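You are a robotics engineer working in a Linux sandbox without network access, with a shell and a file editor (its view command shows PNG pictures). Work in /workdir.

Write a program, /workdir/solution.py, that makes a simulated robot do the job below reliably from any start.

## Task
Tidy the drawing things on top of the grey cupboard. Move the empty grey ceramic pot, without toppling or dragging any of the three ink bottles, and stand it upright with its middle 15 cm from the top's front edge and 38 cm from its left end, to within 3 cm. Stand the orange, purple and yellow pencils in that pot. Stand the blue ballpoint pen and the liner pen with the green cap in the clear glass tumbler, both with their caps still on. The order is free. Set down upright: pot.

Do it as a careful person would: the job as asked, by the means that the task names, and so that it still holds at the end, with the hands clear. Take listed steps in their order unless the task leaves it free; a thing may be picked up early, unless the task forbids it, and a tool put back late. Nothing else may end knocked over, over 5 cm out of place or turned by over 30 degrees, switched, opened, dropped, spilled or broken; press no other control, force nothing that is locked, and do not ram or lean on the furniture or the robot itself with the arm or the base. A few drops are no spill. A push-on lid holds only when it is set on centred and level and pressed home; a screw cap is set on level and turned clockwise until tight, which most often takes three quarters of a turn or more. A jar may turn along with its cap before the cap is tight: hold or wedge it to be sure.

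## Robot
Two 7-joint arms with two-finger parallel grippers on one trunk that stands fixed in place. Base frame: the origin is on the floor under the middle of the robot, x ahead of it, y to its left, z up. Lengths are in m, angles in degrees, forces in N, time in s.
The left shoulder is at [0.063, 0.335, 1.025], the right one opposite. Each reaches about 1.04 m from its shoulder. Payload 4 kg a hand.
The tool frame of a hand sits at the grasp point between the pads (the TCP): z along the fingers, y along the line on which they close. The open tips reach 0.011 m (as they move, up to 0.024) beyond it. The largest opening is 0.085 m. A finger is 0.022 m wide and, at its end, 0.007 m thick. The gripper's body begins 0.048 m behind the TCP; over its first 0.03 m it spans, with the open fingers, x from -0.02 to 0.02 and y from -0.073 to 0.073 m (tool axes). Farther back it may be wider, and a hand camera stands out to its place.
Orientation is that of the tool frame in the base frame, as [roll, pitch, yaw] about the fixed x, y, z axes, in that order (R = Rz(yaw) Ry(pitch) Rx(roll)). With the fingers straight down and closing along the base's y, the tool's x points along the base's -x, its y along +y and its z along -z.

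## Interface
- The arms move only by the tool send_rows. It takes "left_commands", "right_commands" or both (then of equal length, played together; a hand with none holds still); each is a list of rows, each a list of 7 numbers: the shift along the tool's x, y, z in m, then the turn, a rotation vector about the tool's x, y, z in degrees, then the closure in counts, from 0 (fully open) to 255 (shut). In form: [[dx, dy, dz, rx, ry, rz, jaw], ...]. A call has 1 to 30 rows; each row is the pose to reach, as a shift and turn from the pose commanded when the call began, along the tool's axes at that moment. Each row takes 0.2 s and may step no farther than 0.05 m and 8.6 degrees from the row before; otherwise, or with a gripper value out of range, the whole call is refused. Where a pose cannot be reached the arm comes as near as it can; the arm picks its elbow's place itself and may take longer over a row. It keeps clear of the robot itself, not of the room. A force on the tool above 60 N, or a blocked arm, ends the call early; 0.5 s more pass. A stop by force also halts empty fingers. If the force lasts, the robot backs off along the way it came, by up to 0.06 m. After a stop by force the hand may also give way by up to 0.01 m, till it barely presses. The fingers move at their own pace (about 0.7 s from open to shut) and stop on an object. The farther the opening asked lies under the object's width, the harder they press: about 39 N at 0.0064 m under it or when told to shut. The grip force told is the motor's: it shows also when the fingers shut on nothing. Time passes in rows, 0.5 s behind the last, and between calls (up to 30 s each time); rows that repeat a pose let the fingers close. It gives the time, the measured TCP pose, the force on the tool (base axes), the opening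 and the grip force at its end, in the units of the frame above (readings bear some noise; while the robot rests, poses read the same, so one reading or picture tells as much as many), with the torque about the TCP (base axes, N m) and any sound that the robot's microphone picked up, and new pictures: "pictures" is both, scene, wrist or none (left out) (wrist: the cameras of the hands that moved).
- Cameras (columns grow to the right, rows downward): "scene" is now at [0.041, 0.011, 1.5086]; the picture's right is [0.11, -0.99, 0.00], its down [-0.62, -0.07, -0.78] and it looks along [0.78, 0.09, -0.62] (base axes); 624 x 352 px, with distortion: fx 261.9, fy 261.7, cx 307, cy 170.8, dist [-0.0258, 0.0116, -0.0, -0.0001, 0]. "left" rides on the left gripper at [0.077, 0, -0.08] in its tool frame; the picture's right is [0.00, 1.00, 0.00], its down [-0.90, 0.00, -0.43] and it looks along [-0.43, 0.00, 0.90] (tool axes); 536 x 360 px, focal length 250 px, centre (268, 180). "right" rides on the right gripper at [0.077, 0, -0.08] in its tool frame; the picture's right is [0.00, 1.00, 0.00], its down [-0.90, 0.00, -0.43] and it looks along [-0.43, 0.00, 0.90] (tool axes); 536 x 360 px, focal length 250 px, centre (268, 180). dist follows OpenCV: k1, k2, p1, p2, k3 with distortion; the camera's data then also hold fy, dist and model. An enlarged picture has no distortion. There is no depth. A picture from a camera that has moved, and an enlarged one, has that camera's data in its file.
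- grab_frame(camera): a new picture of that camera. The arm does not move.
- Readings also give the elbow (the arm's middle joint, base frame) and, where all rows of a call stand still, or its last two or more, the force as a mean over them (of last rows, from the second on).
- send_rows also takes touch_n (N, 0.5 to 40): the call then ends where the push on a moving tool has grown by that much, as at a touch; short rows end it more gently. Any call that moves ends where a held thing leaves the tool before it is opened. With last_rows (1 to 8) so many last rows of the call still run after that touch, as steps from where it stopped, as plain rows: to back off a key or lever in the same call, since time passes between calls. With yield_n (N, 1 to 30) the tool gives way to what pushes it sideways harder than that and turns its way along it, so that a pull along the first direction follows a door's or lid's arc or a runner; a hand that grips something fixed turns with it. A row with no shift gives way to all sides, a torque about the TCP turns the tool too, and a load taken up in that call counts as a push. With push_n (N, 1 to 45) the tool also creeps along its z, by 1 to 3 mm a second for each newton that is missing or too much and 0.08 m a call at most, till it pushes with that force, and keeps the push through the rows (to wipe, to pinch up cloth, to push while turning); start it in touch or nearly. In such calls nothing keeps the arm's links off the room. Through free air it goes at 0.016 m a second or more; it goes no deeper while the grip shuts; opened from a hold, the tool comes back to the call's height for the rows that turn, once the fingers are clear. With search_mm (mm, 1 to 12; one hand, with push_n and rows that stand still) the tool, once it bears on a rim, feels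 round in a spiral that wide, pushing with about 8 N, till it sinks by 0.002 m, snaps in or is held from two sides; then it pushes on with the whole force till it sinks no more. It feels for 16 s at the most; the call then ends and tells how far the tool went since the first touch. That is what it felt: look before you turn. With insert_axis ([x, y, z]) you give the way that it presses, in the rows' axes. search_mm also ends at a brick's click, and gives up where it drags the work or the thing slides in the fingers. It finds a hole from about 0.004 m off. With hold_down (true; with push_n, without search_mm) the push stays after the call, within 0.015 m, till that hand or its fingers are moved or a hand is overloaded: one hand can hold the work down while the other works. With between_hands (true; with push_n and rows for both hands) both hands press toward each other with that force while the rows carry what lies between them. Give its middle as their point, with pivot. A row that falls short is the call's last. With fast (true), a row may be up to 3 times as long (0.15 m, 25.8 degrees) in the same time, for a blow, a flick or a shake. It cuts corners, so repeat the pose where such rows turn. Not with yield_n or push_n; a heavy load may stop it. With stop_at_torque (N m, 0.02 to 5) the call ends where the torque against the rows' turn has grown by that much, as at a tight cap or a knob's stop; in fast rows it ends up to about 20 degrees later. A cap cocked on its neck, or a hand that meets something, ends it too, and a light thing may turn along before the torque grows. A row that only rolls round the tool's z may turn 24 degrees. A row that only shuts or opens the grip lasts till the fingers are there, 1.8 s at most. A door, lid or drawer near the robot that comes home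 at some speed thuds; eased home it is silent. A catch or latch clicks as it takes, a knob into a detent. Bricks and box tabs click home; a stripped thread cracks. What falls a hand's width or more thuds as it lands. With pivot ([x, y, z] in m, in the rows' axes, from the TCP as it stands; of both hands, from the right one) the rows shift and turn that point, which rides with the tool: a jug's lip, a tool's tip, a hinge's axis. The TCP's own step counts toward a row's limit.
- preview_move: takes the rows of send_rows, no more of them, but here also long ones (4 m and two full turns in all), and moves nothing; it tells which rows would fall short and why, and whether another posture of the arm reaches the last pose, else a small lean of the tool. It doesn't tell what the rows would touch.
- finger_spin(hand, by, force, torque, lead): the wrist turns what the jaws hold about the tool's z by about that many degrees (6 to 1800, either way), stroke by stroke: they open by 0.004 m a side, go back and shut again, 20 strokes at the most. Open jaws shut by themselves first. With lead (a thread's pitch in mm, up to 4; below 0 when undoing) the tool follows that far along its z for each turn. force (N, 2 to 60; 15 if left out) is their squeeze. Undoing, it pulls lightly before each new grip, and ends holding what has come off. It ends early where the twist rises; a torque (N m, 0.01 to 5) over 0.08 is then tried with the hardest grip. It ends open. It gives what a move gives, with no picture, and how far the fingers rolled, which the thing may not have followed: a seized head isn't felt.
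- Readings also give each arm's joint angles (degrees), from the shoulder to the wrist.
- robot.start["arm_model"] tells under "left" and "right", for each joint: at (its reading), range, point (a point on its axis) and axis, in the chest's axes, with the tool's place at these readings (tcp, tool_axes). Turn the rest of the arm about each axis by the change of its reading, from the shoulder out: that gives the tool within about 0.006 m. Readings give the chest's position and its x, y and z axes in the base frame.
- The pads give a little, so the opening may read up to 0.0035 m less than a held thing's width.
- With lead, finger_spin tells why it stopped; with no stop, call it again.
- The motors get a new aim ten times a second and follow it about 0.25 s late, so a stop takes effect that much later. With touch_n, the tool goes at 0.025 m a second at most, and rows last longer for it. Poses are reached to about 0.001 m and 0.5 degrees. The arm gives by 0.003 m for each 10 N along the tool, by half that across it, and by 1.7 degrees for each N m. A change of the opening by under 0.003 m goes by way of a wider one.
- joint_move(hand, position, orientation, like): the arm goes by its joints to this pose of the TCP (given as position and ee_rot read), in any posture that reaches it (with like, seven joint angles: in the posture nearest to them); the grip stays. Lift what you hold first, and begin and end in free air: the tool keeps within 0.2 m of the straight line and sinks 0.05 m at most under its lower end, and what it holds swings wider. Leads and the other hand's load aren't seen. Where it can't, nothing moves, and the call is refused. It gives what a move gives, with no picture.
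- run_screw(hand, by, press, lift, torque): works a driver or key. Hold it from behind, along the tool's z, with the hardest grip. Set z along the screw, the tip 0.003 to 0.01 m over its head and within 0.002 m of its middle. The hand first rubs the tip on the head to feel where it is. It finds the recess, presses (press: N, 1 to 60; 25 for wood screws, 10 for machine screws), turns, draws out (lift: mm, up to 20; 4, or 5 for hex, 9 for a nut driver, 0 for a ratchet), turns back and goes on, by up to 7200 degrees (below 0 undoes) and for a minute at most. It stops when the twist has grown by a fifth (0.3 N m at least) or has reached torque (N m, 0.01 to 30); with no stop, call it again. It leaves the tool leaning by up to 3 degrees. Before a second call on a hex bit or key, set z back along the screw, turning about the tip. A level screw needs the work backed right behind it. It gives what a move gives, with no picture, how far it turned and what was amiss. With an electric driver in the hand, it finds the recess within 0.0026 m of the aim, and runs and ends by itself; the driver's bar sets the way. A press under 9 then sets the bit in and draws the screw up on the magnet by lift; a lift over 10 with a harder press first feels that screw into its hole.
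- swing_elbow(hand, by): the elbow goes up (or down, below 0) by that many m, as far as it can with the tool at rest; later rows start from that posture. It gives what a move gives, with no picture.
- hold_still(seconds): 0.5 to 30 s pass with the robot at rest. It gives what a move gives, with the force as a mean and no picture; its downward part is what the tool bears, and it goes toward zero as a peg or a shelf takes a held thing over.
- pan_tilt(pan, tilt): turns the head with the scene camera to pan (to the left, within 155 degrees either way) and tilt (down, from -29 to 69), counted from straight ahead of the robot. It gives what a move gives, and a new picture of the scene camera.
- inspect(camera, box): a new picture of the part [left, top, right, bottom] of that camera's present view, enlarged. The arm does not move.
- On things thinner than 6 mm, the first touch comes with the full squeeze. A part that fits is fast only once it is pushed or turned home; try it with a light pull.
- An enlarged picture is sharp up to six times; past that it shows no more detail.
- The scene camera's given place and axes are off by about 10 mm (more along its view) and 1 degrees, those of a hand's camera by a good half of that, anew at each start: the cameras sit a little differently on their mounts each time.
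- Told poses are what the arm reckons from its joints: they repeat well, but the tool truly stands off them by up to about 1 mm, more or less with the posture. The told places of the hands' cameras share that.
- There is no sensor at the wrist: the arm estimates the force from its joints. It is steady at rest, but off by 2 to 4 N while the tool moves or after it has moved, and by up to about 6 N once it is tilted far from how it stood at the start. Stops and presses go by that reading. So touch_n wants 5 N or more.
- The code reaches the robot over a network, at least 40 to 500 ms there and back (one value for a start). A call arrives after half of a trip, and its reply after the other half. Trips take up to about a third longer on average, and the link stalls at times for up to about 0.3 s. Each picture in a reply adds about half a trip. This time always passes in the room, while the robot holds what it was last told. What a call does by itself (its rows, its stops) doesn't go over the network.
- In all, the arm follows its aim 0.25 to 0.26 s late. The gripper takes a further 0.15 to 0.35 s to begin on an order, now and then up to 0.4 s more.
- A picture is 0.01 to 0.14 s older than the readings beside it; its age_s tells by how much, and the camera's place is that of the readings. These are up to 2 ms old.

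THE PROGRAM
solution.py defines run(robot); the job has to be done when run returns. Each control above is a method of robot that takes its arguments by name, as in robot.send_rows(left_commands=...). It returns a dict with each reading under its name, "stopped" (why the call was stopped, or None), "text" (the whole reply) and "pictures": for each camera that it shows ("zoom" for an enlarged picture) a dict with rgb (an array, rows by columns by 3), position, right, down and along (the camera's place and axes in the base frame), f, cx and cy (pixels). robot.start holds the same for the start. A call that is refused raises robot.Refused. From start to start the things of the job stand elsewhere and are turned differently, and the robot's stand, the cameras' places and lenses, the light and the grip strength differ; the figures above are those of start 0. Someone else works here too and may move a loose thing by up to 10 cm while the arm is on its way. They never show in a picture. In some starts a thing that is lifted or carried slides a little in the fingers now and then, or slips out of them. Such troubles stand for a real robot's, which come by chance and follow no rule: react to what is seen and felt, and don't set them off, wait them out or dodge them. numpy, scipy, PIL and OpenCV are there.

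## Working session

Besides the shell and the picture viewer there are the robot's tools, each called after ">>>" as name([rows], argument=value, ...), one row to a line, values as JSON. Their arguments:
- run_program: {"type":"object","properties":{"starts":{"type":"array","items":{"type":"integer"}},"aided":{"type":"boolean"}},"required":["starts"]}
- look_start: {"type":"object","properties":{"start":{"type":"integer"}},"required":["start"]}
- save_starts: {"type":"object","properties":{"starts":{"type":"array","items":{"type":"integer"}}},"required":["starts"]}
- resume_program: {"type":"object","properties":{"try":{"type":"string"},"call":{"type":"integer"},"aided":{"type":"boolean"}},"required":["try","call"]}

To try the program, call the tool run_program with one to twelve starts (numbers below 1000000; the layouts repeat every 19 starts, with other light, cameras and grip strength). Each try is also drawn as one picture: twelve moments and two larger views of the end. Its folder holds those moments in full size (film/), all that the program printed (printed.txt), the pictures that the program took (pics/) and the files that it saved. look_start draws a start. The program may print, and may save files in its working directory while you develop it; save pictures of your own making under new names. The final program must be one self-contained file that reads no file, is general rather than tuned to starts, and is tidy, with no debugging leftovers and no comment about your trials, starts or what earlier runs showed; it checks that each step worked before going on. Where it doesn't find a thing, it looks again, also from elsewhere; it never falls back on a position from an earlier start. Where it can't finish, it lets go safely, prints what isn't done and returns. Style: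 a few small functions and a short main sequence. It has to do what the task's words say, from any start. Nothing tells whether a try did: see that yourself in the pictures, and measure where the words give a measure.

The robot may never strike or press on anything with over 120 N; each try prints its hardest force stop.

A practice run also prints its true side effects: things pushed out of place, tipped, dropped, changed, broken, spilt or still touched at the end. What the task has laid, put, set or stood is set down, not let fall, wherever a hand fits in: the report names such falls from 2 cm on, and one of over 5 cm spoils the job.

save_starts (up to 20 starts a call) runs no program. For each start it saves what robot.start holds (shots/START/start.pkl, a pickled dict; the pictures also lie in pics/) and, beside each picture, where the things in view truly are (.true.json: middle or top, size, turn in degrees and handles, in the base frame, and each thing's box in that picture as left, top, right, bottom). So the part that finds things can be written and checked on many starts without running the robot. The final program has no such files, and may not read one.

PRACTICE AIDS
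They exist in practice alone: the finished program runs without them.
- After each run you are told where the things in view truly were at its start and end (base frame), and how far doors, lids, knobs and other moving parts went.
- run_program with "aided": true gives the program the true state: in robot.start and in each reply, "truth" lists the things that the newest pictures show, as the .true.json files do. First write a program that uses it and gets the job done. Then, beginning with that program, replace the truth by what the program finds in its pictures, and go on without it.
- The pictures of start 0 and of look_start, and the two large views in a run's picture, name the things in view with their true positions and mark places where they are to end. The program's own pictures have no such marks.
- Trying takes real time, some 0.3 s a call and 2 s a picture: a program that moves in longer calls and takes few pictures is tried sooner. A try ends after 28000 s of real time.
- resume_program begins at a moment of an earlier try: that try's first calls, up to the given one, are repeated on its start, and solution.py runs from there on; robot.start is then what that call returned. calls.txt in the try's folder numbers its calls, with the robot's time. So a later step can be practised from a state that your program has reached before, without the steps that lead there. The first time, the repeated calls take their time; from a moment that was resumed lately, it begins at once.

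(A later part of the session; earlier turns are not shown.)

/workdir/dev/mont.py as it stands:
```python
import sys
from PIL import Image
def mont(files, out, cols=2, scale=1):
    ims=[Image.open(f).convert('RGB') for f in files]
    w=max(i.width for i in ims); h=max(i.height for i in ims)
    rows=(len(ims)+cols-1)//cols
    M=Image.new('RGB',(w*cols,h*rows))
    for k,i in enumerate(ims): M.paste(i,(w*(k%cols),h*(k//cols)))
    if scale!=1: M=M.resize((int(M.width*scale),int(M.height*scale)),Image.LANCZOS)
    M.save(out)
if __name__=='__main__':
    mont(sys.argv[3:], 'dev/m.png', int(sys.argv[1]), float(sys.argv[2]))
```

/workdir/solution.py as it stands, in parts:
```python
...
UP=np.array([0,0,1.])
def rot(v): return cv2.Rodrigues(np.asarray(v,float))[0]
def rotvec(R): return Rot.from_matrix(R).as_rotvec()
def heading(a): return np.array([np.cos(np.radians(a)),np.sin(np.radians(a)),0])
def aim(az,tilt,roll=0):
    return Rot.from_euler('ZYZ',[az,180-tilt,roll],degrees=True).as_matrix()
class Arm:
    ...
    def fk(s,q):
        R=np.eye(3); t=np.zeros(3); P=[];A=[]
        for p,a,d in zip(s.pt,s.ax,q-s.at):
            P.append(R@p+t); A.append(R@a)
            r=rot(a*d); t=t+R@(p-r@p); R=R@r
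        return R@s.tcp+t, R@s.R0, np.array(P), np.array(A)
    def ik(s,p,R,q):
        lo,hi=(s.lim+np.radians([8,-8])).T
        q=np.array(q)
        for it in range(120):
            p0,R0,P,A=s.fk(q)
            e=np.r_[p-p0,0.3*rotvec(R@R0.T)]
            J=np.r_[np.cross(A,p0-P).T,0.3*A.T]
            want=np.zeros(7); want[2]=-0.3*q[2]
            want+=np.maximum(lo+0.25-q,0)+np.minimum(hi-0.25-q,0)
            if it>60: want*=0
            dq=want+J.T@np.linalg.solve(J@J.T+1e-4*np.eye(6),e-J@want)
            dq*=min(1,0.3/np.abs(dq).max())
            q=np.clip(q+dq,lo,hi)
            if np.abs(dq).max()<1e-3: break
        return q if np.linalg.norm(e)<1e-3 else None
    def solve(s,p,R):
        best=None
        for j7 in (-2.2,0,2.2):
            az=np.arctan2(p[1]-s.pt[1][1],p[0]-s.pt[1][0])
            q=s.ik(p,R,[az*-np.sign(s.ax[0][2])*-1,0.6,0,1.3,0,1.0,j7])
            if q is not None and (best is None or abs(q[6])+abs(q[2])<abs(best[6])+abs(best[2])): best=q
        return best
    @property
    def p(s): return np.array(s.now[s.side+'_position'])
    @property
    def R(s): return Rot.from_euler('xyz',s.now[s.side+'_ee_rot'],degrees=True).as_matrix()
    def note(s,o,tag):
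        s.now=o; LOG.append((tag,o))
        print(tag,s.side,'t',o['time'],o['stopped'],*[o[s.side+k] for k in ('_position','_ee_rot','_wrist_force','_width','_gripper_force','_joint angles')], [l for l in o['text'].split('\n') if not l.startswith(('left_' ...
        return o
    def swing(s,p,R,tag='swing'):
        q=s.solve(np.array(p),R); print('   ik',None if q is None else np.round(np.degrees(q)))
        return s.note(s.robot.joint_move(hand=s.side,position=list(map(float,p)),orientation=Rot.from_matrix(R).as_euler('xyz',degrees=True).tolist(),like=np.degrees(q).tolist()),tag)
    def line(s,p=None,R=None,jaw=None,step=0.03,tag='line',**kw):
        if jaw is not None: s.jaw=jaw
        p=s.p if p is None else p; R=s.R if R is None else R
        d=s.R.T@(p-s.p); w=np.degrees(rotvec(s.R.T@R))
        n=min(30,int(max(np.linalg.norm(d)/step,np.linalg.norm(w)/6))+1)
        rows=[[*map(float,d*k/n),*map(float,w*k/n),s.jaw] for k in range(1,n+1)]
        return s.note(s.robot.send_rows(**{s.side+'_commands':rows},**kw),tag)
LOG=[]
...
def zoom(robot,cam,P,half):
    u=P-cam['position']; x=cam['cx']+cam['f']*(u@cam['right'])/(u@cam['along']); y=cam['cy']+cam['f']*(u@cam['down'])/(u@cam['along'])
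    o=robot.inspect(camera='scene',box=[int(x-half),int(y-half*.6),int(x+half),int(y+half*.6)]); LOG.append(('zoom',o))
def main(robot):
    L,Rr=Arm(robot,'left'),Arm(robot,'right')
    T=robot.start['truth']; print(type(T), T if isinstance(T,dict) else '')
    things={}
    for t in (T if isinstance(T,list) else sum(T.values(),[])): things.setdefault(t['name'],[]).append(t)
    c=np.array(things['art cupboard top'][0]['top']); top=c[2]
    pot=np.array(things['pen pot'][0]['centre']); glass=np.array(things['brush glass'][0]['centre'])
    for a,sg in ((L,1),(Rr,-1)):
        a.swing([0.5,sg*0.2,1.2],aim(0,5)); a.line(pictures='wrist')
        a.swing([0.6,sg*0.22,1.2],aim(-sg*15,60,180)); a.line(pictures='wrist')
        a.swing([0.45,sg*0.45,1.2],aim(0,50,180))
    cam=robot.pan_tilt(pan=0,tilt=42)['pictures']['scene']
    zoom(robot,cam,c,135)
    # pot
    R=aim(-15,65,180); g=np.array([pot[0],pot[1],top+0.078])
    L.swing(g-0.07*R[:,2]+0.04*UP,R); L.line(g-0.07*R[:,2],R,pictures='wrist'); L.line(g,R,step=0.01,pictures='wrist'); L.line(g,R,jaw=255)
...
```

View /workdir/runs/004_start0/film.png

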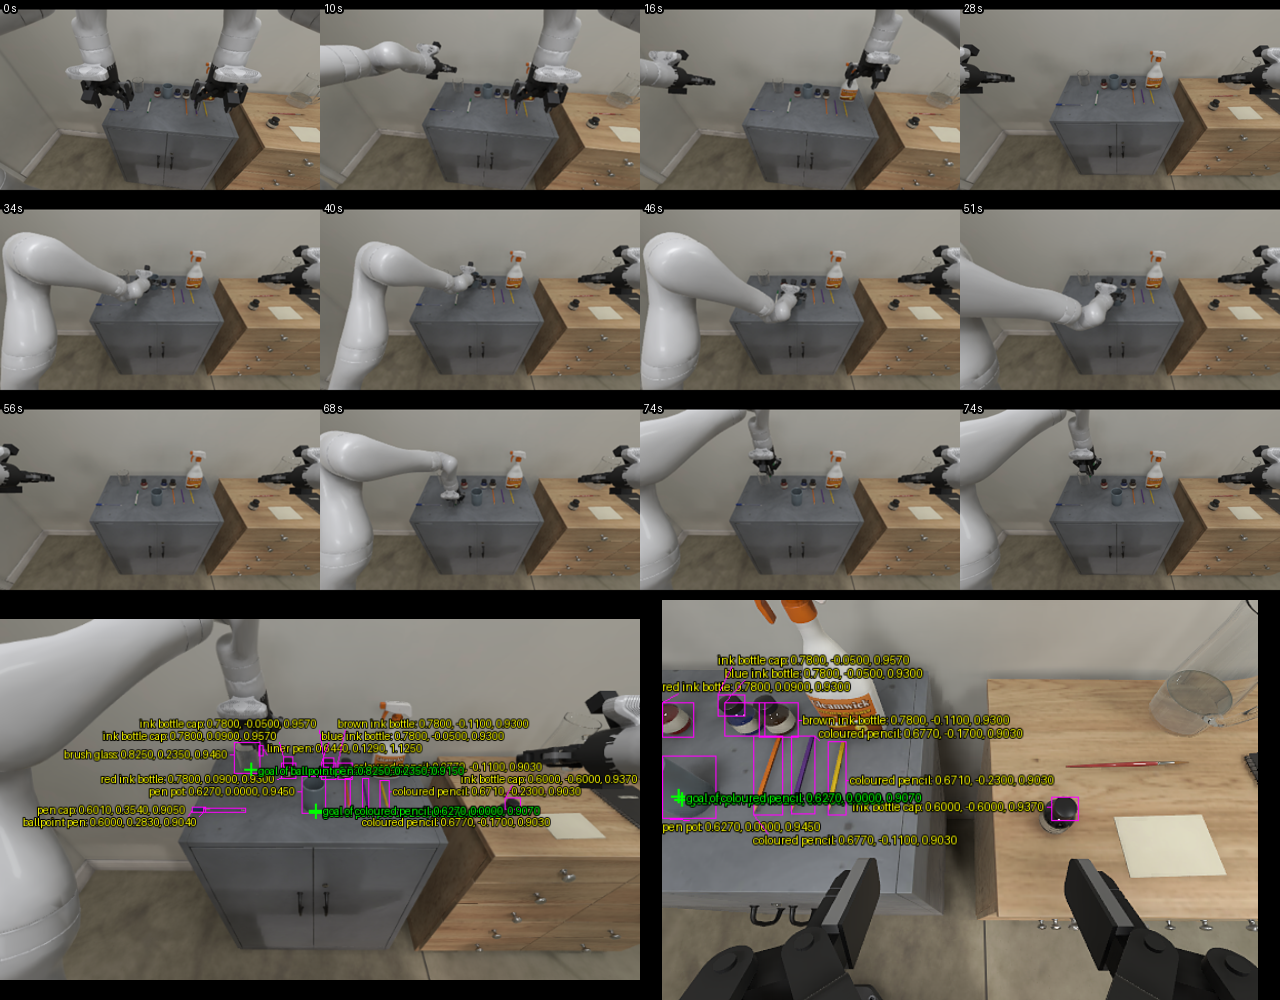

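```bash
cd /workdir; python3 - <<'EOF'
import pickle, types, numpy as np, sys
from solution import *
r=types.SimpleNamespace(start=pickle.load(open('/workdir/shots/0/start.pkl','rb')))
L=Arm(r,'left')
a=np.radians([21.8, 25.7, -3.6, 56.6, 8.0, 83.9, 155.2])
for b in ([-10,33,0,85,83,-44,-65],[-10,33,0,85,-97,44,115]):
    b=np.radians(b)
    print([np.round(L.fk(a+(b-a)*t)[0],2).tolist() for t in np.linspace(0,1,7)])
EOF
P=runs/004_start0/pics; python3 dev/mont.py 3 1 $P/002_left.png $P/005_left.png $P/009_right.png $P/012_right.png $P/017_left.png $P/019_left.png $P/021_left.png $P/023_zoom.png $P/030_left.png $P/036_left.png $P/037_left.png $P/042_left.png
```

```text
[[0.59, 0.13, 1.15], [0.71, 0.21, 1.15], [0.8, 0.27, 1.18], [0.85, 0.3, 1.21], [0.87, 0.3, 1.22], [0.86, 0.28, 1.19], [0.8, 0.24, 1.15]]
[[0.59, 0.13, 1.15], [0.59, 0.09, 1.12], [0.61, 0.06, 1.11], [0.64, 0.06, 1.12], [0.7, 0.08, 1.14], [0.75, 0.14, 1.15], [0.8, 0.24, 1.15]]
```

View /workdir/dev/m.png

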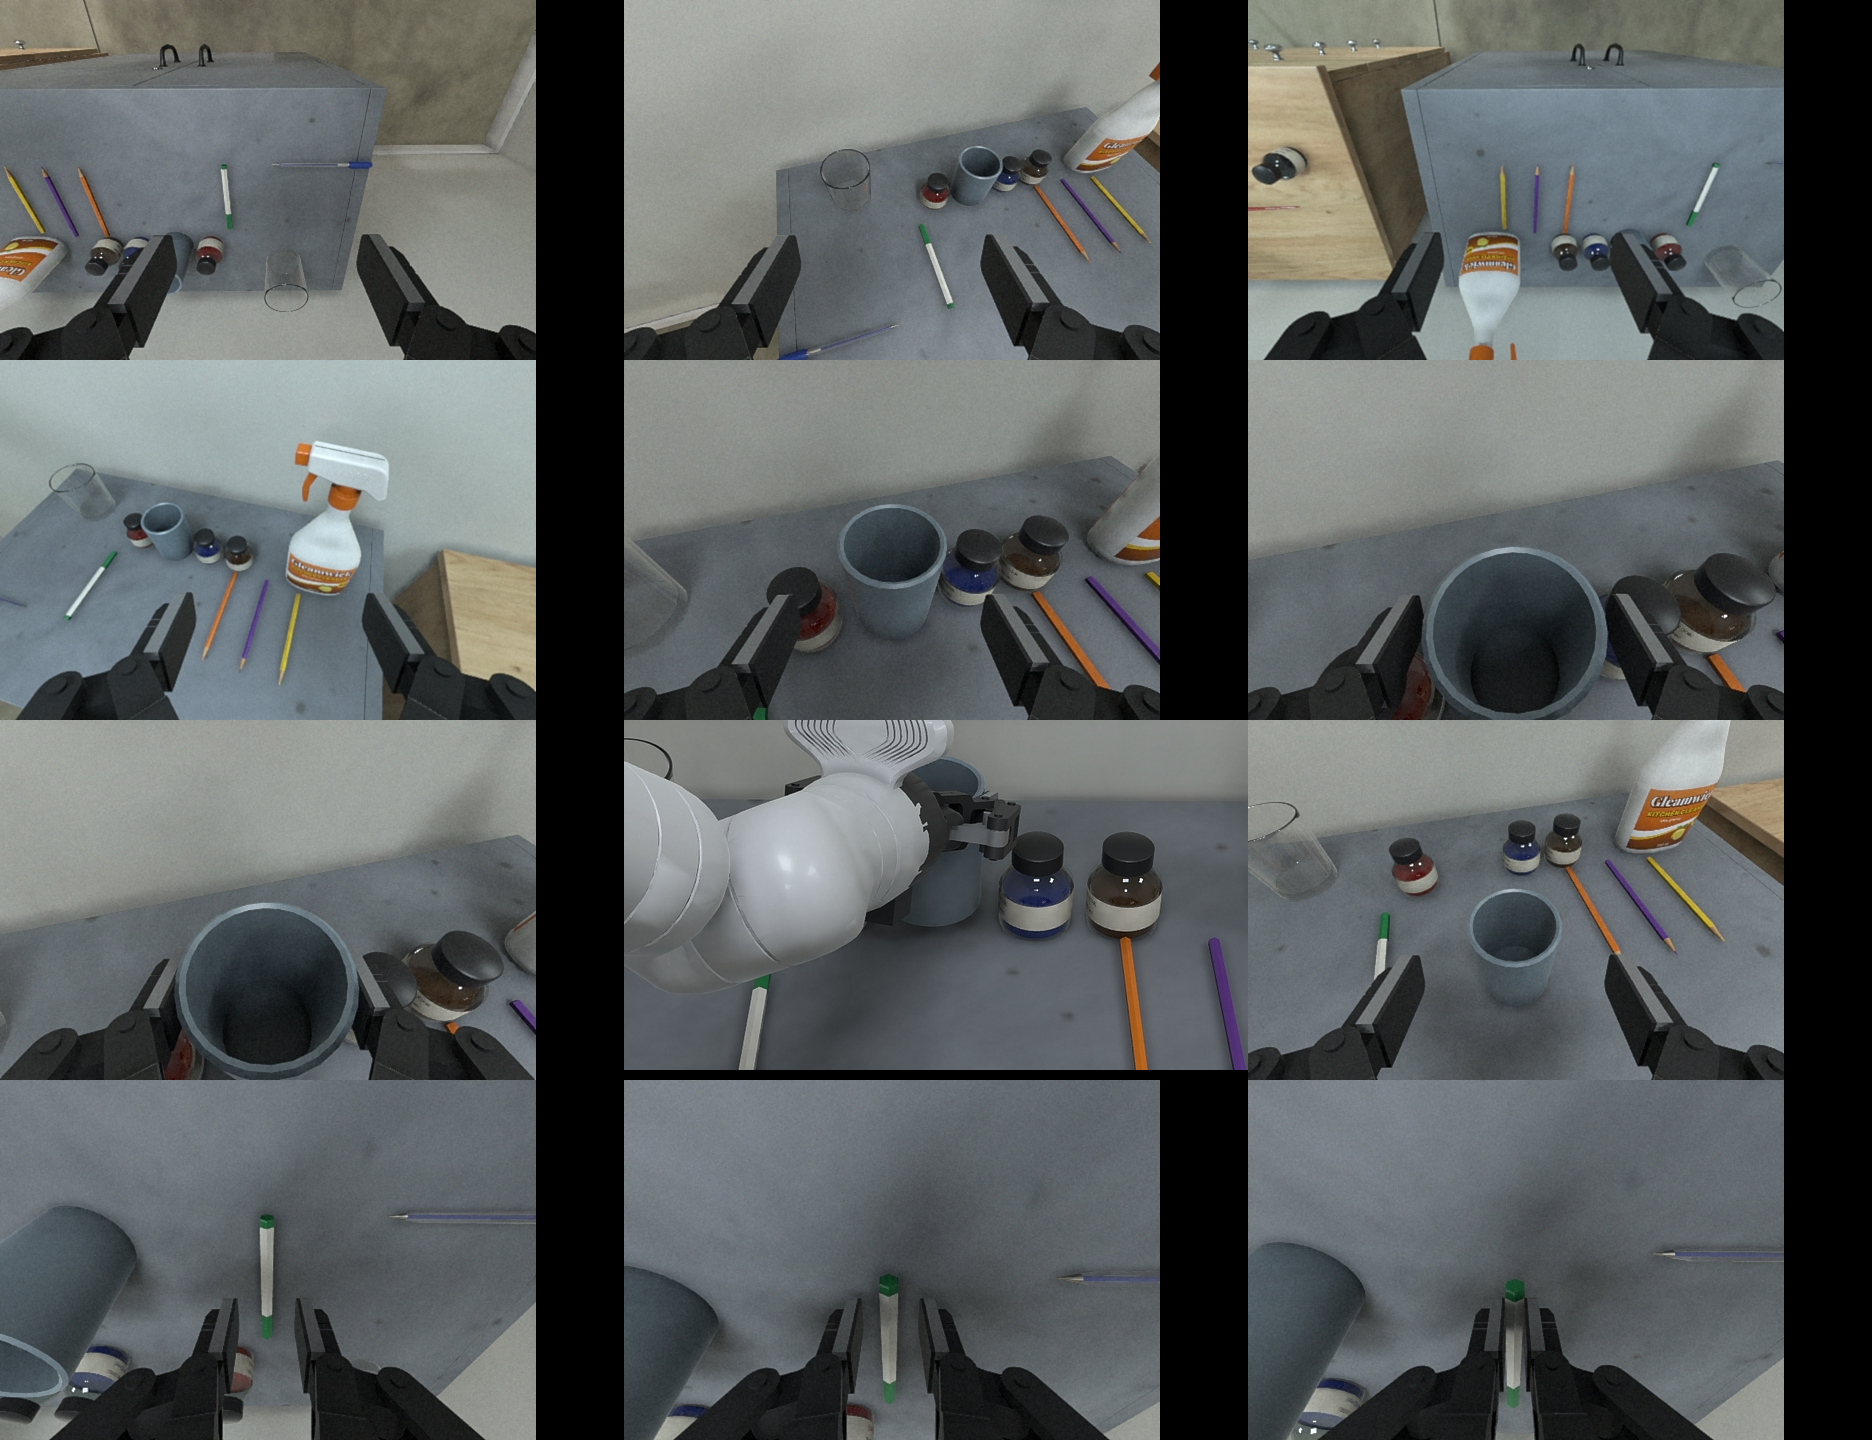

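```bash
cd /workdir; python3 - <<'EOF'
s=open('solution.py').read()
a=s.index('    def ik('); b=s.index('    @property\n    def p(s)')
s=s[:a]+'''    def ik(s,p,R,q):
        lo,hi=(s.lim+np.radians([8,-8])).T
        lo[5]=np.radians(15)
        q=np.array(q)
        for it in range(120):
            p0,R0,P,A=s.fk(q)
            e=np.r_[p-p0,0.3*rotvec(R@R0.T)]
            J=np.r_[np.cross(A,p0-P).T,0.3*A.T]
            want=np.zeros(7); want[2]=-0.3*q[2]
            want+=np.maximum(lo+0.25-q,0)+np.minimum(hi-0.25-q,0)
            if it>60: want*=0
            dq=want+J.T@np.linalg.solve(J@J.T+1e-4*np.eye(6),e-J@want)
            dq*=min(1,0.3/np.abs(dq).max())
            q=np.clip(q+dq,lo,hi)
            if np.abs(dq).max()<1e-3: break
        return q if np.linalg.norm(e)<1e-3 else None
    def solve(s,p,R):
        sol=[]
        for j5,j7 in ((0,-2.2),(0,0),(0,2.2),(-1.8,1.8),(1.8,-1.8)):
            q=s.ik(p,R,[0.2,0.6,0,1.3,j5,1.0,j7])
            if q is not None: sol.append(q)
        return min(sol,key=lambda q: 2*abs(q[2])+abs(q[4])+abs(q[6])) if sol else None
    def travel(s,p,R,bulge=(0,0,0),tag='travel',**kw):
        q0=np.radians(s.now[s.side+'_joint angles']); q1=s.solve(np.array(p),R); print('   ik',np.round(np.degrees(q1)))
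        t=np.linspace(0,1,61); Rs=[s.fk(q0+(q1-q0)*k)[1] for k in t]; Rs[-1]=R
        ps=s.p+np.outer(t,np.array(p)-s.p)+np.outer(4*t*(1-t),bulge)
        poses=[]; last=(ps[0],Rs[0])
        for i in range(1,61):
            if i==60 or np.linalg.norm(ps[i+1]-last[0])>0.035 or np.linalg.norm(rotvec(last[1].T@Rs[i+1]))>np.radians(7.5):
                last=(ps[i],Rs[i]); poses.append(last)
        mk=lambda poses:[[*map(float,s.R.T@(a-s.p)),*map(float,np.degrees(rotvec(s.R.T@b))),s.jaw] for a,b in poses]
        print('   rows',len(poses))
        for c in np.array_split(np.arange(len(poses)),(len(poses)+19)//20):
            rows=mk([poses[i] for i in c])
            pv=s.robot.preview_move(**{s.side+'_commands':rows})['text']
            if pv!='every row is in reach': print('   PREVIEW',pv)
            o=s.note(s.robot.send_rows(**{s.side+'_commands':rows},**(kw if c[-1]==len(poses)-1 else {})),tag)
        return o
'''+s[b:]
a=s.index('    for a,sg in ((L,1)')
s=s[:a]+'''    park=lambda a,sg,**kw: a.travel([0.47,sg*0.42,1.2],aim(-sg*25,50,180),tag='park',**kw)
    for a,sg in ((L,1),(Rr,-1)):
        a.travel([0.55,sg*0.17,1.18],aim(0,12),tag='viewC'); a.line(pictures='wrist',tag='C')
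        a.travel([0.60,sg*0.17,1.2],aim(-sg*10,30,180),tag='viewA'); a.line(pictures='wrist',tag='A')
        park(a,sg); a.line(pictures='wrist',tag='B')
    o=robot.pan_tilt(pan=0,tilt=42); LOG.append(('head',o)); cam=o['pictures']['scene']
    zoom(robot,cam,np.array([0.72,0,0.93]),150)
    if SURVEY: return
    # pot
    R=aim(-45,60,180); g=np.array([pot[0],pot[1],top+0.078])
    L.travel(g-0.07*R[:,2]+0.01*UP,R,bulge=(0,0,0.03),pictures='wrist'); L.line(g,R,step=0.01,pictures='wrist'); L.line(g,R,jaw=255)
    L.line(g+0.02*UP,R,step=0.005,pictures='wrist'); zoom(robot,cam,pot,55)
    goal=np.array([c[0]-0.08,c[1],top+0.078])
    L.line(g+0.02*UP-[0.06,0,0],R,step=0.01); L.line(goal+0.02*UP,R,step=0.015)
    L.line(goal+0.004*UP,R,step=0.005);L.line(goal-0.006*UP,R,step=0.001,touch_n=6,tag='touch'); L.line(jaw=0); L.line(goal-0.07*R[:,2]+0.03*UP,R,pictures='wrist')
    park(L,1,bulge=(0,0,0.05))
    jobs=[(L,c+[-0.105+0.018,0.13,0],0,0.117,glass,0.015,-35,1),(L,c+[-0.105,0.32,0],-90,0.110,glass,0.015,-35,-1),
          (Rr,c+[-0.105+0.03,-0.11,0],0,0.124,goal,0.007,55,1),(Rr,c+[-0.105+0.03,-0.17,0],0,0.124,goal,0.007,55,-1),(Rr,c+[-0.105+0.03,-0.23,0],0,0.113,goal,0.007,55,0)]
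    for a,g,az,below,cup,floor,az2,side in jobs:
        R=aim(az,15); tip=0.020
        at=lambda h: g+h*UP-tip*R[:,2]
        a.jaw=150
        a.travel(at(0.09),R,bulge=(0,0,0.05),pictures='wrist',tag='hover'); a.line(at(0.008),R,step=0.015,jaw=170,pictures='wrist')
        a.line(at(-0.005),R,step=0.001,touch_n=6,tag='touch')
        p=a.p+0.002*UP
        a.line(p,R); a.line(p,R,jaw=255,tag='shut')
        a.line(p+[-0.01,0,0.10],R,step=0.015,pictures='wrist')
        hold=R.T@(g+0.004*UP-p); axis=R.T@heading(az)
        u=heading(az2+side*80)
        R2=rot(np.cross(UP,u)*np.radians(11))@aim(az2,75,180); foot=np.array([cup[0],cup[1],top+floor+0.003])+0.005*u
        place=lambda R2,foot: foot-R2@(hold+below*axis)
        a.travel(place(R2,foot+0.11*UP),R2,bulge=(-0.02,0,0.05),pictures='wrist',tag='above'); zoom(robot,cam,foot+0.14*UP,70)
        a.line(place(R2,foot),R2,step=0.005,touch_n=10,pictures='wrist',tag='in'); zoom(robot,cam,foot+0.08*UP,55)
        a.line(jaw=190); a.line(a.p-0.06*R2[:,2]+0.03*UP,R2,step=0.015,pictures='wrist',tag='back')
        park(a,np.sign(a.pt[0][1]),bulge=(0,0,0.05),pictures='wrist'); zoom(robot,cam,foot+0.08*UP,55)
SURVEY=False
'''
open('solution.py','w').write(s)
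EOF
```

```text
(no output)
```

>>> run_program(starts=[0,4], aided=true)

```text
start 0: the program ran to its end; ended at 213 s after 137 calls; force stops 0; side effects: none; picture: runs/005_start0/film.png
truly, at the start (base frame, m): pen pot middle [0.78, 0.02, 0.945], turned 180.0 degrees; art cupboard top top [0.705, 0.0, 0.9], turned -90.0 degrees; coloured pencil middle [0.677, -0.11, 0.903], turned -90.0 degrees; coloured pencil middle [0.677, -0.17, 0.903], turned -90.0 degrees; coloured pencil middle [0.671, -0.23, 0.903], turned -90.0 degrees; liner pen middle [0.664, 0.13, 0.904], turned -90.0 degrees; brush glass middle [0.825, 0.235, 0.946], turned -136.0 degrees; ballpoint pen middle [0.6, 0.283, 0.904], turned -90.0 degrees; red ink bottle middle [0.78, 0.09, 0.93], turned 180.0 degrees; blue ink bottle middle [0.78, -0.05, 0.93], turned 180.0 degrees; brown ink bottle middle [0.78, -0.11, 0.93], turned 180.0 degrees; pen cap middle [0.601, 0.354, 0.905], turned -90.0 degrees; spray bottle trigger middle [0.78, -0.214, 1.125], turned to -0.0 degrees (shut 0.0, open 20.0)
truly, at the end (base frame, m): pen pot middle [0.626, 0.0, 0.945], turned -180.0 degrees; art cupboard top top [0.705, 0.0, 0.9], turned -90.0 degrees; coloured pencil middle [0.677, -0.121, 0.904], turned 89.0 degrees; coloured pencil middle [0.688, 0.083, 0.904], turned 177.0 degrees; coloured pencil middle [0.673, -0.231, 0.904], turned -90.0 degrees; liner pen middle [0.836, 0.26, 0.981], turned 24.0 degrees; brush glass middle [0.825, 0.235, 0.946], turned -136.0 degrees; ballpoint pen middle [0.817, 0.222, 0.969], turned 133.0 degrees; red ink bottle middle [0.78, 0.09, 0.93], turned 180.0 degrees; blue ink bottle middle [0.78, -0.05, 0.93], turned 180.0 degrees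; brown ink bottle middle [0.78, -0.11, 0.93], turned 180.0 degrees; ink bottle cap middle [0.6, -0.6, 0.937], turned -90.0 degrees; black ink bottle middle [0.6, -0.6, 0.91], turned -90.0 degrees; spray bottle trigger middle [0.78, -0.214, 1.125], turned to -0.0 degrees (shut 0.0, open 20.0); spray bottle middle [0.78, -0.25, 1.035], turned -90.0 degrees
truly, parts that move: spray bottle trigger turns from 0 (shut) to 20 (open) degrees: -0 at the start, -0 to -0 on the way, -0 at the end
 -5.3, -1.0, 103.5, -50.4, 69.3, 83.2] []
   ik [  4.  28. -13.  79.  11.  59. 161.]
   rows 30
hover right t 186.0 None [0.547, -0.3243, 1.1546] [158.9, -10.9, 103.2] [-1.3, -1.0, 3.5] 0.0348 0.2 [-27.6, 12.7, -22.2, 77.9, -12.5, 73.9, 109.5] []
hover right t 189.7 None [0.6243, -0.2294, 1.0083] [-179.9, 15.0, -179.9] [-0.6, -0.5, 1.9] 0.0348 0.1 [-7.2, 31.0, -31.5, 78.5, 23.4, 61.5, 152.5] []
line right t 191.4 None [0.625, -0.231, 0.9275] [-179.8, 14.9, -179.9] [0.0, -0.5, 0.5] 0.0284 0.0 [-6.2, 35.3, -29.1, 86.9, 27.5, 49.7, 148.1] []
touch right t 193.5 stopped in row 7 (right hand): the force on the tool changed by as much as was asked; the commanded pose now lies on the row's line, as far along as the tool got [0.6245, -0.2306, 0.9256] [179.7, 14.9, 179.9] [-0.7, 0.5, 1.4] 0.0284 0.4 [-6.6, 35.5, -29.3, 87.2, 27.2, 49.1, 148.2] ["stopped in row 7 (right hand): the force on the tool changed by as much as was asked; the commanded pose now lies on the row's line, as far along as the tool got"]
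line right t 194.2 None [0.6255, -0.2307, 0.9278] [-179.8, 14.9, -180.0] [0.4, -0.8, 0.0] 0.0284 0.1 [-6.2, 35.4, -29.1, 86.8, 27.5, 49.7, 148.0] []
shut right t 195.5 None [0.6246, -0.23, 0.9317] [179.9, 15.4, 180.0] [-2.2, -1.9, 8.7] 0.0 28.8 [-6.6, 34.8, -29.4, 87.3, 27.3, 49.2, 148.1] []
line right t 196.5 stopped in row 3 (right hand): the held thing left the tool; the commanded pose is now the measured one [0.6227, -0.2305, 0.9428] [179.9, 15.5, 180.0] [-0.5, -0.3, 2.2] 0.0 30.7 [-7.0, 33.9, -30.1, 86.7, 26.8, 50.7, 148.5] ['stopped in row 3 (right hand): the held thing left the tool; the commanded pose is now the measured one']
   ik [ 14.  20.  -0.  98. -83.  36. 102.]
   rows 20
above right t 201.3 None [0.6279, 0.0032, 1.1383] [-179.8, -63.8, 54.6] [0.7, -1.0, 1.1] 0.0 31.9 [-18.4, 27.4, -48.2, 96.6, -56.7, 17.4, 86.8] []
in right t 206.4 None [0.6267, 0.0053, 1.0317] [-179.4, -64.2, 54.8] [0.6, -1.8, 2.1] 0.0 31.7 [-27.5, 53.3, -73.3, 105.6, -55.4, -9.8, 107.1] []
line right t 207.6 None [0.6268, 0.0049, 1.0316] [-179.3, -64.2, 54.7] [-0.9, -2.5, 4.2] 0.022 0.1 [-27.5, 53.2, -73.3, 105.6, -55.4, -9.8, 107.1] []
back right t 209.4 None [0.596, -0.04, 1.0876] [180.0, -63.9, 54.7] [0.1, -0.7, 1.7] 0.022 0.1 [-36.1, 37.6, -70.1, 108.8, -60.3, 4.2, 102.4] []
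   ik [-44.  -5.   0. 103. -50.  69.  83.]
   rows 14
park right t 213.1 None [0.4701, -0.4196, 1.2005] [179.5, -50.1, 25.6] [0.0, -0.7, 2.7] 0.022 0.1 [-72.5, -5.2, -24.9, 102.9, -52.8, 71.8, 85.8] []

start 4: the program ran to its end; ended at 253 s after 139 calls; force stops 0; side effects: none; picture: runs/005_start4/film.png
truly, at the start (base frame, m): pen pot middle [0.83, 0.02, 0.945], turned 180.0 degrees; art cupboard top top [0.755, 0.0, 0.9], turned -90.0 degrees; coloured pencil middle [0.727, -0.11, 0.903], turned -90.0 degrees; coloured pencil middle [0.727, -0.17, 0.903], turned -90.0 degrees; coloured pencil middle [0.721, -0.23, 0.903], turned -90.0 degrees; liner pen middle [0.714, 0.13, 0.904], turned -90.0 degrees; brush glass middle [0.946, 0.016, 0.946], turned 179.0 degrees; ballpoint pen middle [0.65, 0.283, 0.904], turned -90.0 degrees; red ink bottle middle [0.83, 0.09, 0.93], turned 180.0 degrees; blue ink bottle middle [0.83, -0.05, 0.93], turned 180.0 degrees; brown ink bottle middle [0.83, -0.11, 0.93], turned 180.0 degrees
truly, at the end (base frame, m): pen pot middle [0.675, -0.001, 0.945], turned -179.0 degrees; art cupboard top top [0.755, 0.0, 0.9], turned -90.0 degrees; coloured pencil middle [0.659, 0.017, 0.98], turned 144.0 degrees; coloured pencil middle [0.728, -0.167, 0.903], turned -91.0 degrees; coloured pencil middle [0.69, 0.016, 0.974], turned 116.0 degrees; liner pen middle [0.971, 0.029, 0.981], turned 63.0 degrees; brush glass middle [0.946, 0.016, 0.946], turned 179.0 degrees; red ink bottle middle [0.83, 0.09, 0.93], turned 180.0 degrees; blue ink bottle middle [0.83, -0.05, 0.93], turned 180.0 degrees; brown ink bottle middle [0.83, -0.11, 0.93], turned 180.0 degrees; ink bottle cap middle [0.65,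 -0.6, 0.937], turned -90.0 degrees; black ink bottle middle [0.65, -0.6, 0.91], turned -90.0 degrees; spray bottle trigger middle [0.83, -0.214, 1.125], turned to -0.0 degrees (shut 0.0, open 20.0); spray bottle middle [0.83, -0.25, 1.035], turned -90.0 degrees
truly, parts that move: spray bottle trigger turns from 0 (shut) to 20 (open) degrees: -0 at the start, -0 to -0 on the way, -0 at the end
-50.0, 24.9] [0.7, 2.8, -2.2] 0.0219 0.1 [-53.4, -4.8, -7.8, 103.1, -51.1, 70.3, 83.9] []
   ik [  3.  35. -14.  67.  13.  64. 162.]
   rows 30
hover right t 218.5 None [0.5733, -0.3251, 1.1544] [158.5, -12.1, 104.6] [0.6, 1.1, 0.4] 0.0348 0.0 [-30.5, 17.7, -28.2, 72.7, -9.8, 74.9, 108.1] []
hover right t 222.6 None [0.6751, -0.2308, 1.0096] [-179.8, 15.3, -179.9] [-0.2, 0.9, 0.0] 0.0348 0.1 [-6.6, 38.1, -34.0, 67.1, 27.6, 66.8, 153.2] []
line right t 224.7 None [0.6748, -0.2299, 0.9268] [-179.8, 15.1, 180.0] [-0.2, 1.8, 2.0] 0.0279 0.0 [-6.4, 41.9, -31.8, 76.0, 30.8, 55.1, 148.9] []
touch right t 227.0 stopped in row 7 (right hand): the force on the tool changed by as much as was asked; the commanded pose now lies on the row's line, as far along as the tool got [0.6746, -0.2298, 0.9257] [-179.8, 15.0, 180.0] [0.0, 0.7, 1.3] 0.0279 0.0 [-6.4, 42.0, -31.8, 76.0, 30.8, 55.0, 148.9] ["stopped in row 7 (right hand): the force on the tool changed by as much as was asked; the commanded pose now lies on the row's line, as far along as the tool got"]
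line right t 227.9 None [0.6749, -0.2298, 0.9282] [179.7, 15.1, 179.9] [0.6, 1.6, -1.0] 0.0279 0.1 [-6.9, 41.9, -32.2, 76.0, 30.4, 55.0, 149.3] []
shut right t 229.4 None [0.6746, -0.23, 0.9267] [-179.8, 14.6, 180.0] [0.0, 1.9, -0.2] 0.0081 26.9 [-6.4, 42.2, -32.0, 75.3, 30.6, 55.9, 149.3] []
line right t 231.5 None [0.6638, -0.2302, 1.0284] [-179.9, 15.2, -180.0] [1.6, 1.3, -1.0] 0.0069 27.0 [-7.2, 36.2, -35.0, 67.1, 26.9, 68.8, 153.3] []
   ik [ 13.  26.  -0.  88. -78.  38.  96.]
   rows 22
above right t 234.9 None [0.652, -0.1023, 1.1401] [147.0, -23.7, 129.6] [2.0, 0.7, -2.2] 0.0069 26.3 [-14.8, 35.9, -40.3, 59.6, -10.8, 68.0, 109.6] []
above right t 238.2 None [0.6772, 0.0037, 1.1395] [179.9, -63.8, 55.3] [-0.1, -1.3, 0.9] 0.0069 26.9 [-14.8, 33.0, -45.0, 87.0, -44.0, 20.5, 76.7] []
in right t 243.9 None [0.6775, 0.0037, 1.0318] [179.8, -63.8, 55.5] [0.3, 0.5, 1.3] 0.0069 26.3 [-21.5, 49.5, -60.4, 95.9, -41.9, 2.1, 90.5] []
line right t 245.7 None [0.6774, 0.0037, 1.0319] [179.7, -63.8, 55.6] [0.7, -0.1, 1.0] 0.0219 0.0 [-21.5, 49.5, -60.4, 95.9, -41.9, 2.1, 90.5] []
back right t 247.7 None [0.6465, -0.0412, 1.0875] [-179.8, -64.3, 54.8] [-0.4, 2.1, -2.9] 0.0219 0.0 [-30.7, 40.2, -62.9, 99.9, -43.1, 9.5, 86.8] []
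   ik [-44.  -5.   0. 104. -50.  69.  83.]
   rows 15
park right t 251.9 None [0.4683, -0.4195, 1.2002] [179.8, -50.1, 24.8] [0.7, 2.6, -0.9] 0.0219 0.1 [-65.8, -5.6, -18.6, 103.5, -52.4, 71.1, 85.0] []
```

```bash
cd /workdir; for r in 0 4; do echo == $r; grep -A2 -B1 -E "^shut|^touch" runs/005_start$r/printed.txt | grep -E "^(line|shut|touch)" | sed -E 's/stopped in row ([0-9]+) \([a-z]+ hand\): the (force|held)[^[]*/STOP\1 \2 /' | awk -F'[' '{print $1 "[" $2 "[" $4}' | tail -26; grep PREVIEW runs/005_start$r/printed.txt; done
python3 - <<'EOF'
import pickle, numpy as np, sys
from PIL import Image
st,log=pickle.load(open('runs/005_start4/log.pkl','rb'))
ims=[]
for i,(t,o) in enumerate(log):
    for c,p in o['pictures'].items():
        if c=='zoom': ims.append(Image.fromarray(p['rgb']))
M=Image.new('RGB',(480*4,290*4))
for k,i in enumerate(ims[1:17]): M.paste(i.resize((480,288)),(480*(k%4),290*(k//4)))
M.save('dev/m.png')
EOF
```

```text
== 0
line left t 49.4 None [0.5825, 0.0436, 1.0434] [-1.6, 0.2, -1.0] 0.0852 0.0 
line left t 62.1 None [0.6124, 0.1302, 0.9278] [-1.4, 0.4, 1.7] 0.0284 0.1 
touch left t 64.0 STOP6 force [0.6126, 0.1302, 0.9255] [-1.0, 0.7, 3.3] 0.0284 0.0 
line left t 64.7 None [0.6127, 0.1301, 0.9279] [-1.4, 0.3, 0.9] 0.0284 0.0 
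shut left t 66.0 None [0.6125, 0.1302, 0.9266] [-1.7, 0.2, 1.2] 0.0104 38.8 
line left t 68.0 None [0.6021, 0.1296, 1.0276] [-2.5, 1.0, -0.5] 0.0104 38.8 
line left t 93.6 None [0.5996, 0.3255, 0.927] [-2.0, 0.3, 2.4] 0.028 0.0 
touch left t 95.5 STOP7 force [0.6001, 0.3256, 0.9255] [-1.9, -0.4, 2.6] 0.028 0.1 
line left t 96.3 None [0.6001, 0.3253, 0.9271] [-1.9, 0.2, 1.5] 0.028 0.1 
shut left t 97.5 None [0.5998, 0.326, 0.9286] [-2.3, 0.3, 2.6] 0.0076 38.7 
line left t 99.5 None [0.5904, 0.326, 1.0276] [-1.5, 0.8, -1.5] 0.0076 39.1 
line right t 126.8 None [0.6249, -0.1103, 0.9264] [0.9, 0.8, 1.5] 0.0288 0.1 
touch right t 128.9 STOP7 force [0.6252, -0.1098, 0.9256] [-0.6, 1.0, 2.0] 0.0288 0.0 
line right t 129.6 None [0.6252, -0.1102, 0.9268] [-0.3, 0.4, 1.0] 0.0288 0.0 
shut right t 130.9 None [0.6253, -0.1104, 0.9324] [-1.9, 0.1, 7.3] 0.0 28.9 
line right t 132.0 STOP3 held [0.6226, -0.1098, 0.9468] [0.2, -2.1, -0.8] 0.0 31.4 
line right t 157.7 None [0.6249, -0.1711, 0.9277] [-0.1, 0.1, 1.4] 0.0284 0.0 
touch right t 160.0 STOP8 force [0.6252, -0.1706, 0.9257] [0.6, -0.3, -0.1] 0.0284 0.1 
line right t 160.7 None [0.6247, -0.1705, 0.9273] [-0.9, -0.8, 0.8] 0.0284 0.1 
shut right t 162.0 None [0.625, -0.1711, 0.9279] [0.2, -0.3, 2.8] 0.008 39.3 
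line right t 163.9 None [0.6146, -0.1702, 1.0278] [0.6, -1.5, 0.9] 0.008 38.5 
line right t 191.4 None [0.625, -0.231, 0.9275] [0.0, -0.5, 0.5] 0.0284 0.0 
touch right t 193.5 STOP7 force [0.6245, -0.2306, 0.9256] [-0.7, 0.5, 1.4] 0.0284 0.4 
line right t 194.2 None [0.6255, -0.2307, 0.9278] [0.4, -0.8, 0.0] 0.0284 0.1 
shut right t 195.5 None [0.6246, -0.23, 0.9317] [-2.2, -1.9, 8.7] 0.0 28.8 
line right t 196.5 STOP3 held [0.6227, -0.2305, 0.9428] [-0.5, -0.3, 2.2] 0.0 30.7 
== 4
line left t 57.1 None [0.6321, 0.0424, 1.0427] [2.2, -1.4, 2.6] 0.0852 0.0 
line left t 71.3 None [0.6631, 0.1309, 0.9267] [0.7, 2.7, 2.4] 0.0285 0.1 
touch left t 73.7 STOP7 force [0.6634, 0.1305, 0.9258] [-0.1, 2.2, 2.5] 0.0285 0.0 
line left t 74.6 None [0.6636, 0.1304, 0.928] [0.8, 2.1, 1.5] 0.0285 0.0 
shut left t 76.1 None [0.6636, 0.1305, 0.9278] [1.1, 2.1, 1.9] 0.0105 26.7 
line left t 78.2 None [0.6528, 0.1304, 1.0279] [1.8, 1.9, -1.4] 0.0105 27.0 
line left t 108.9 None [0.6502, 0.325, 0.9274] [-0.9, -1.5, 0.4] 0.0279 0.1 
touch left t 111.4 STOP8 force [0.65, 0.3252, 0.9259] [-0.1, -0.7, 1.0] 0.0279 0.1 
line left t 112.3 None [0.6501, 0.3252, 0.9282] [0.9, -0.1, -0.8] 0.0279 0.0 
shut left t 113.8 None [0.65, 0.3252, 0.9268] [1.0, -0.4, -0.7] 0.0075 26.6 
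line left t 115.9 None [0.6404, 0.3255, 1.0289] [0.4, 0.6, -0.9] 0.0075 26.6 
line right t 148.8 None [0.6749, -0.1098, 0.9273] [0.1, 0.7, 2.9] 0.0279 0.0 
touch right t 151.0 STOP7 force [0.6746, -0.1094, 0.9257] [-0.2, 0.0, 3.6] 0.0279 0.1 
line right t 152.0 None [0.675, -0.1093, 0.9284] [0.2, 2.4, -0.9] 0.0279 0.0 
shut right t 153.5 None [0.6744, -0.1101, 0.9269] [1.6, 3.1, 0.5] 0.0081 26.7 
line right t 155.8 None [0.6649, -0.109, 1.0271] [1.7, 1.7, -0.1] 0.0081 26.8 
line right t 185.6 None [0.675, -0.1702, 0.9278] [0.4, 1.3, 2.1] 0.0279 0.0 
touch right t 188.1 STOP8 force [0.6748, -0.17, 0.9259] [0.4, -0.1, 1.8] 0.0279 0.4 
line right t 189.0 None [0.6749, -0.1699, 0.928] [0.7, -1.0, -0.5] 0.0279 0.1 
shut right t 190.5 None [0.675, -0.1707, 0.932] [-0.9, 1.8, 7.3] 0.0 21.3 
line right t 192.6 None [0.665, -0.1695, 1.0243] [1.1, 1.1, -1.2] 0.0 21.1 
line right t 224.7 None [0.6748, -0.2299, 0.9268] [-0.2, 1.8, 2.0] 0.0279 0.0 
touch right t 227.0 STOP7 force [0.6746, -0.2298, 0.9257] [0.0, 0.7, 1.3] 0.0279 0.0 
line right t 227.9 None [0.6749, -0.2298, 0.9282] [0.6, 1.6, -1.0] 0.0279 0.1 
shut right t 229.4 None [0.6746, -0.23, 0.9267] [0.0, 1.9, -0.2] 0.0081 26.9 
line right t 231.5 None [0.6638, -0.2302, 1.0284] [1.6, 1.3, -1.0] 0.0069 27.0 
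```

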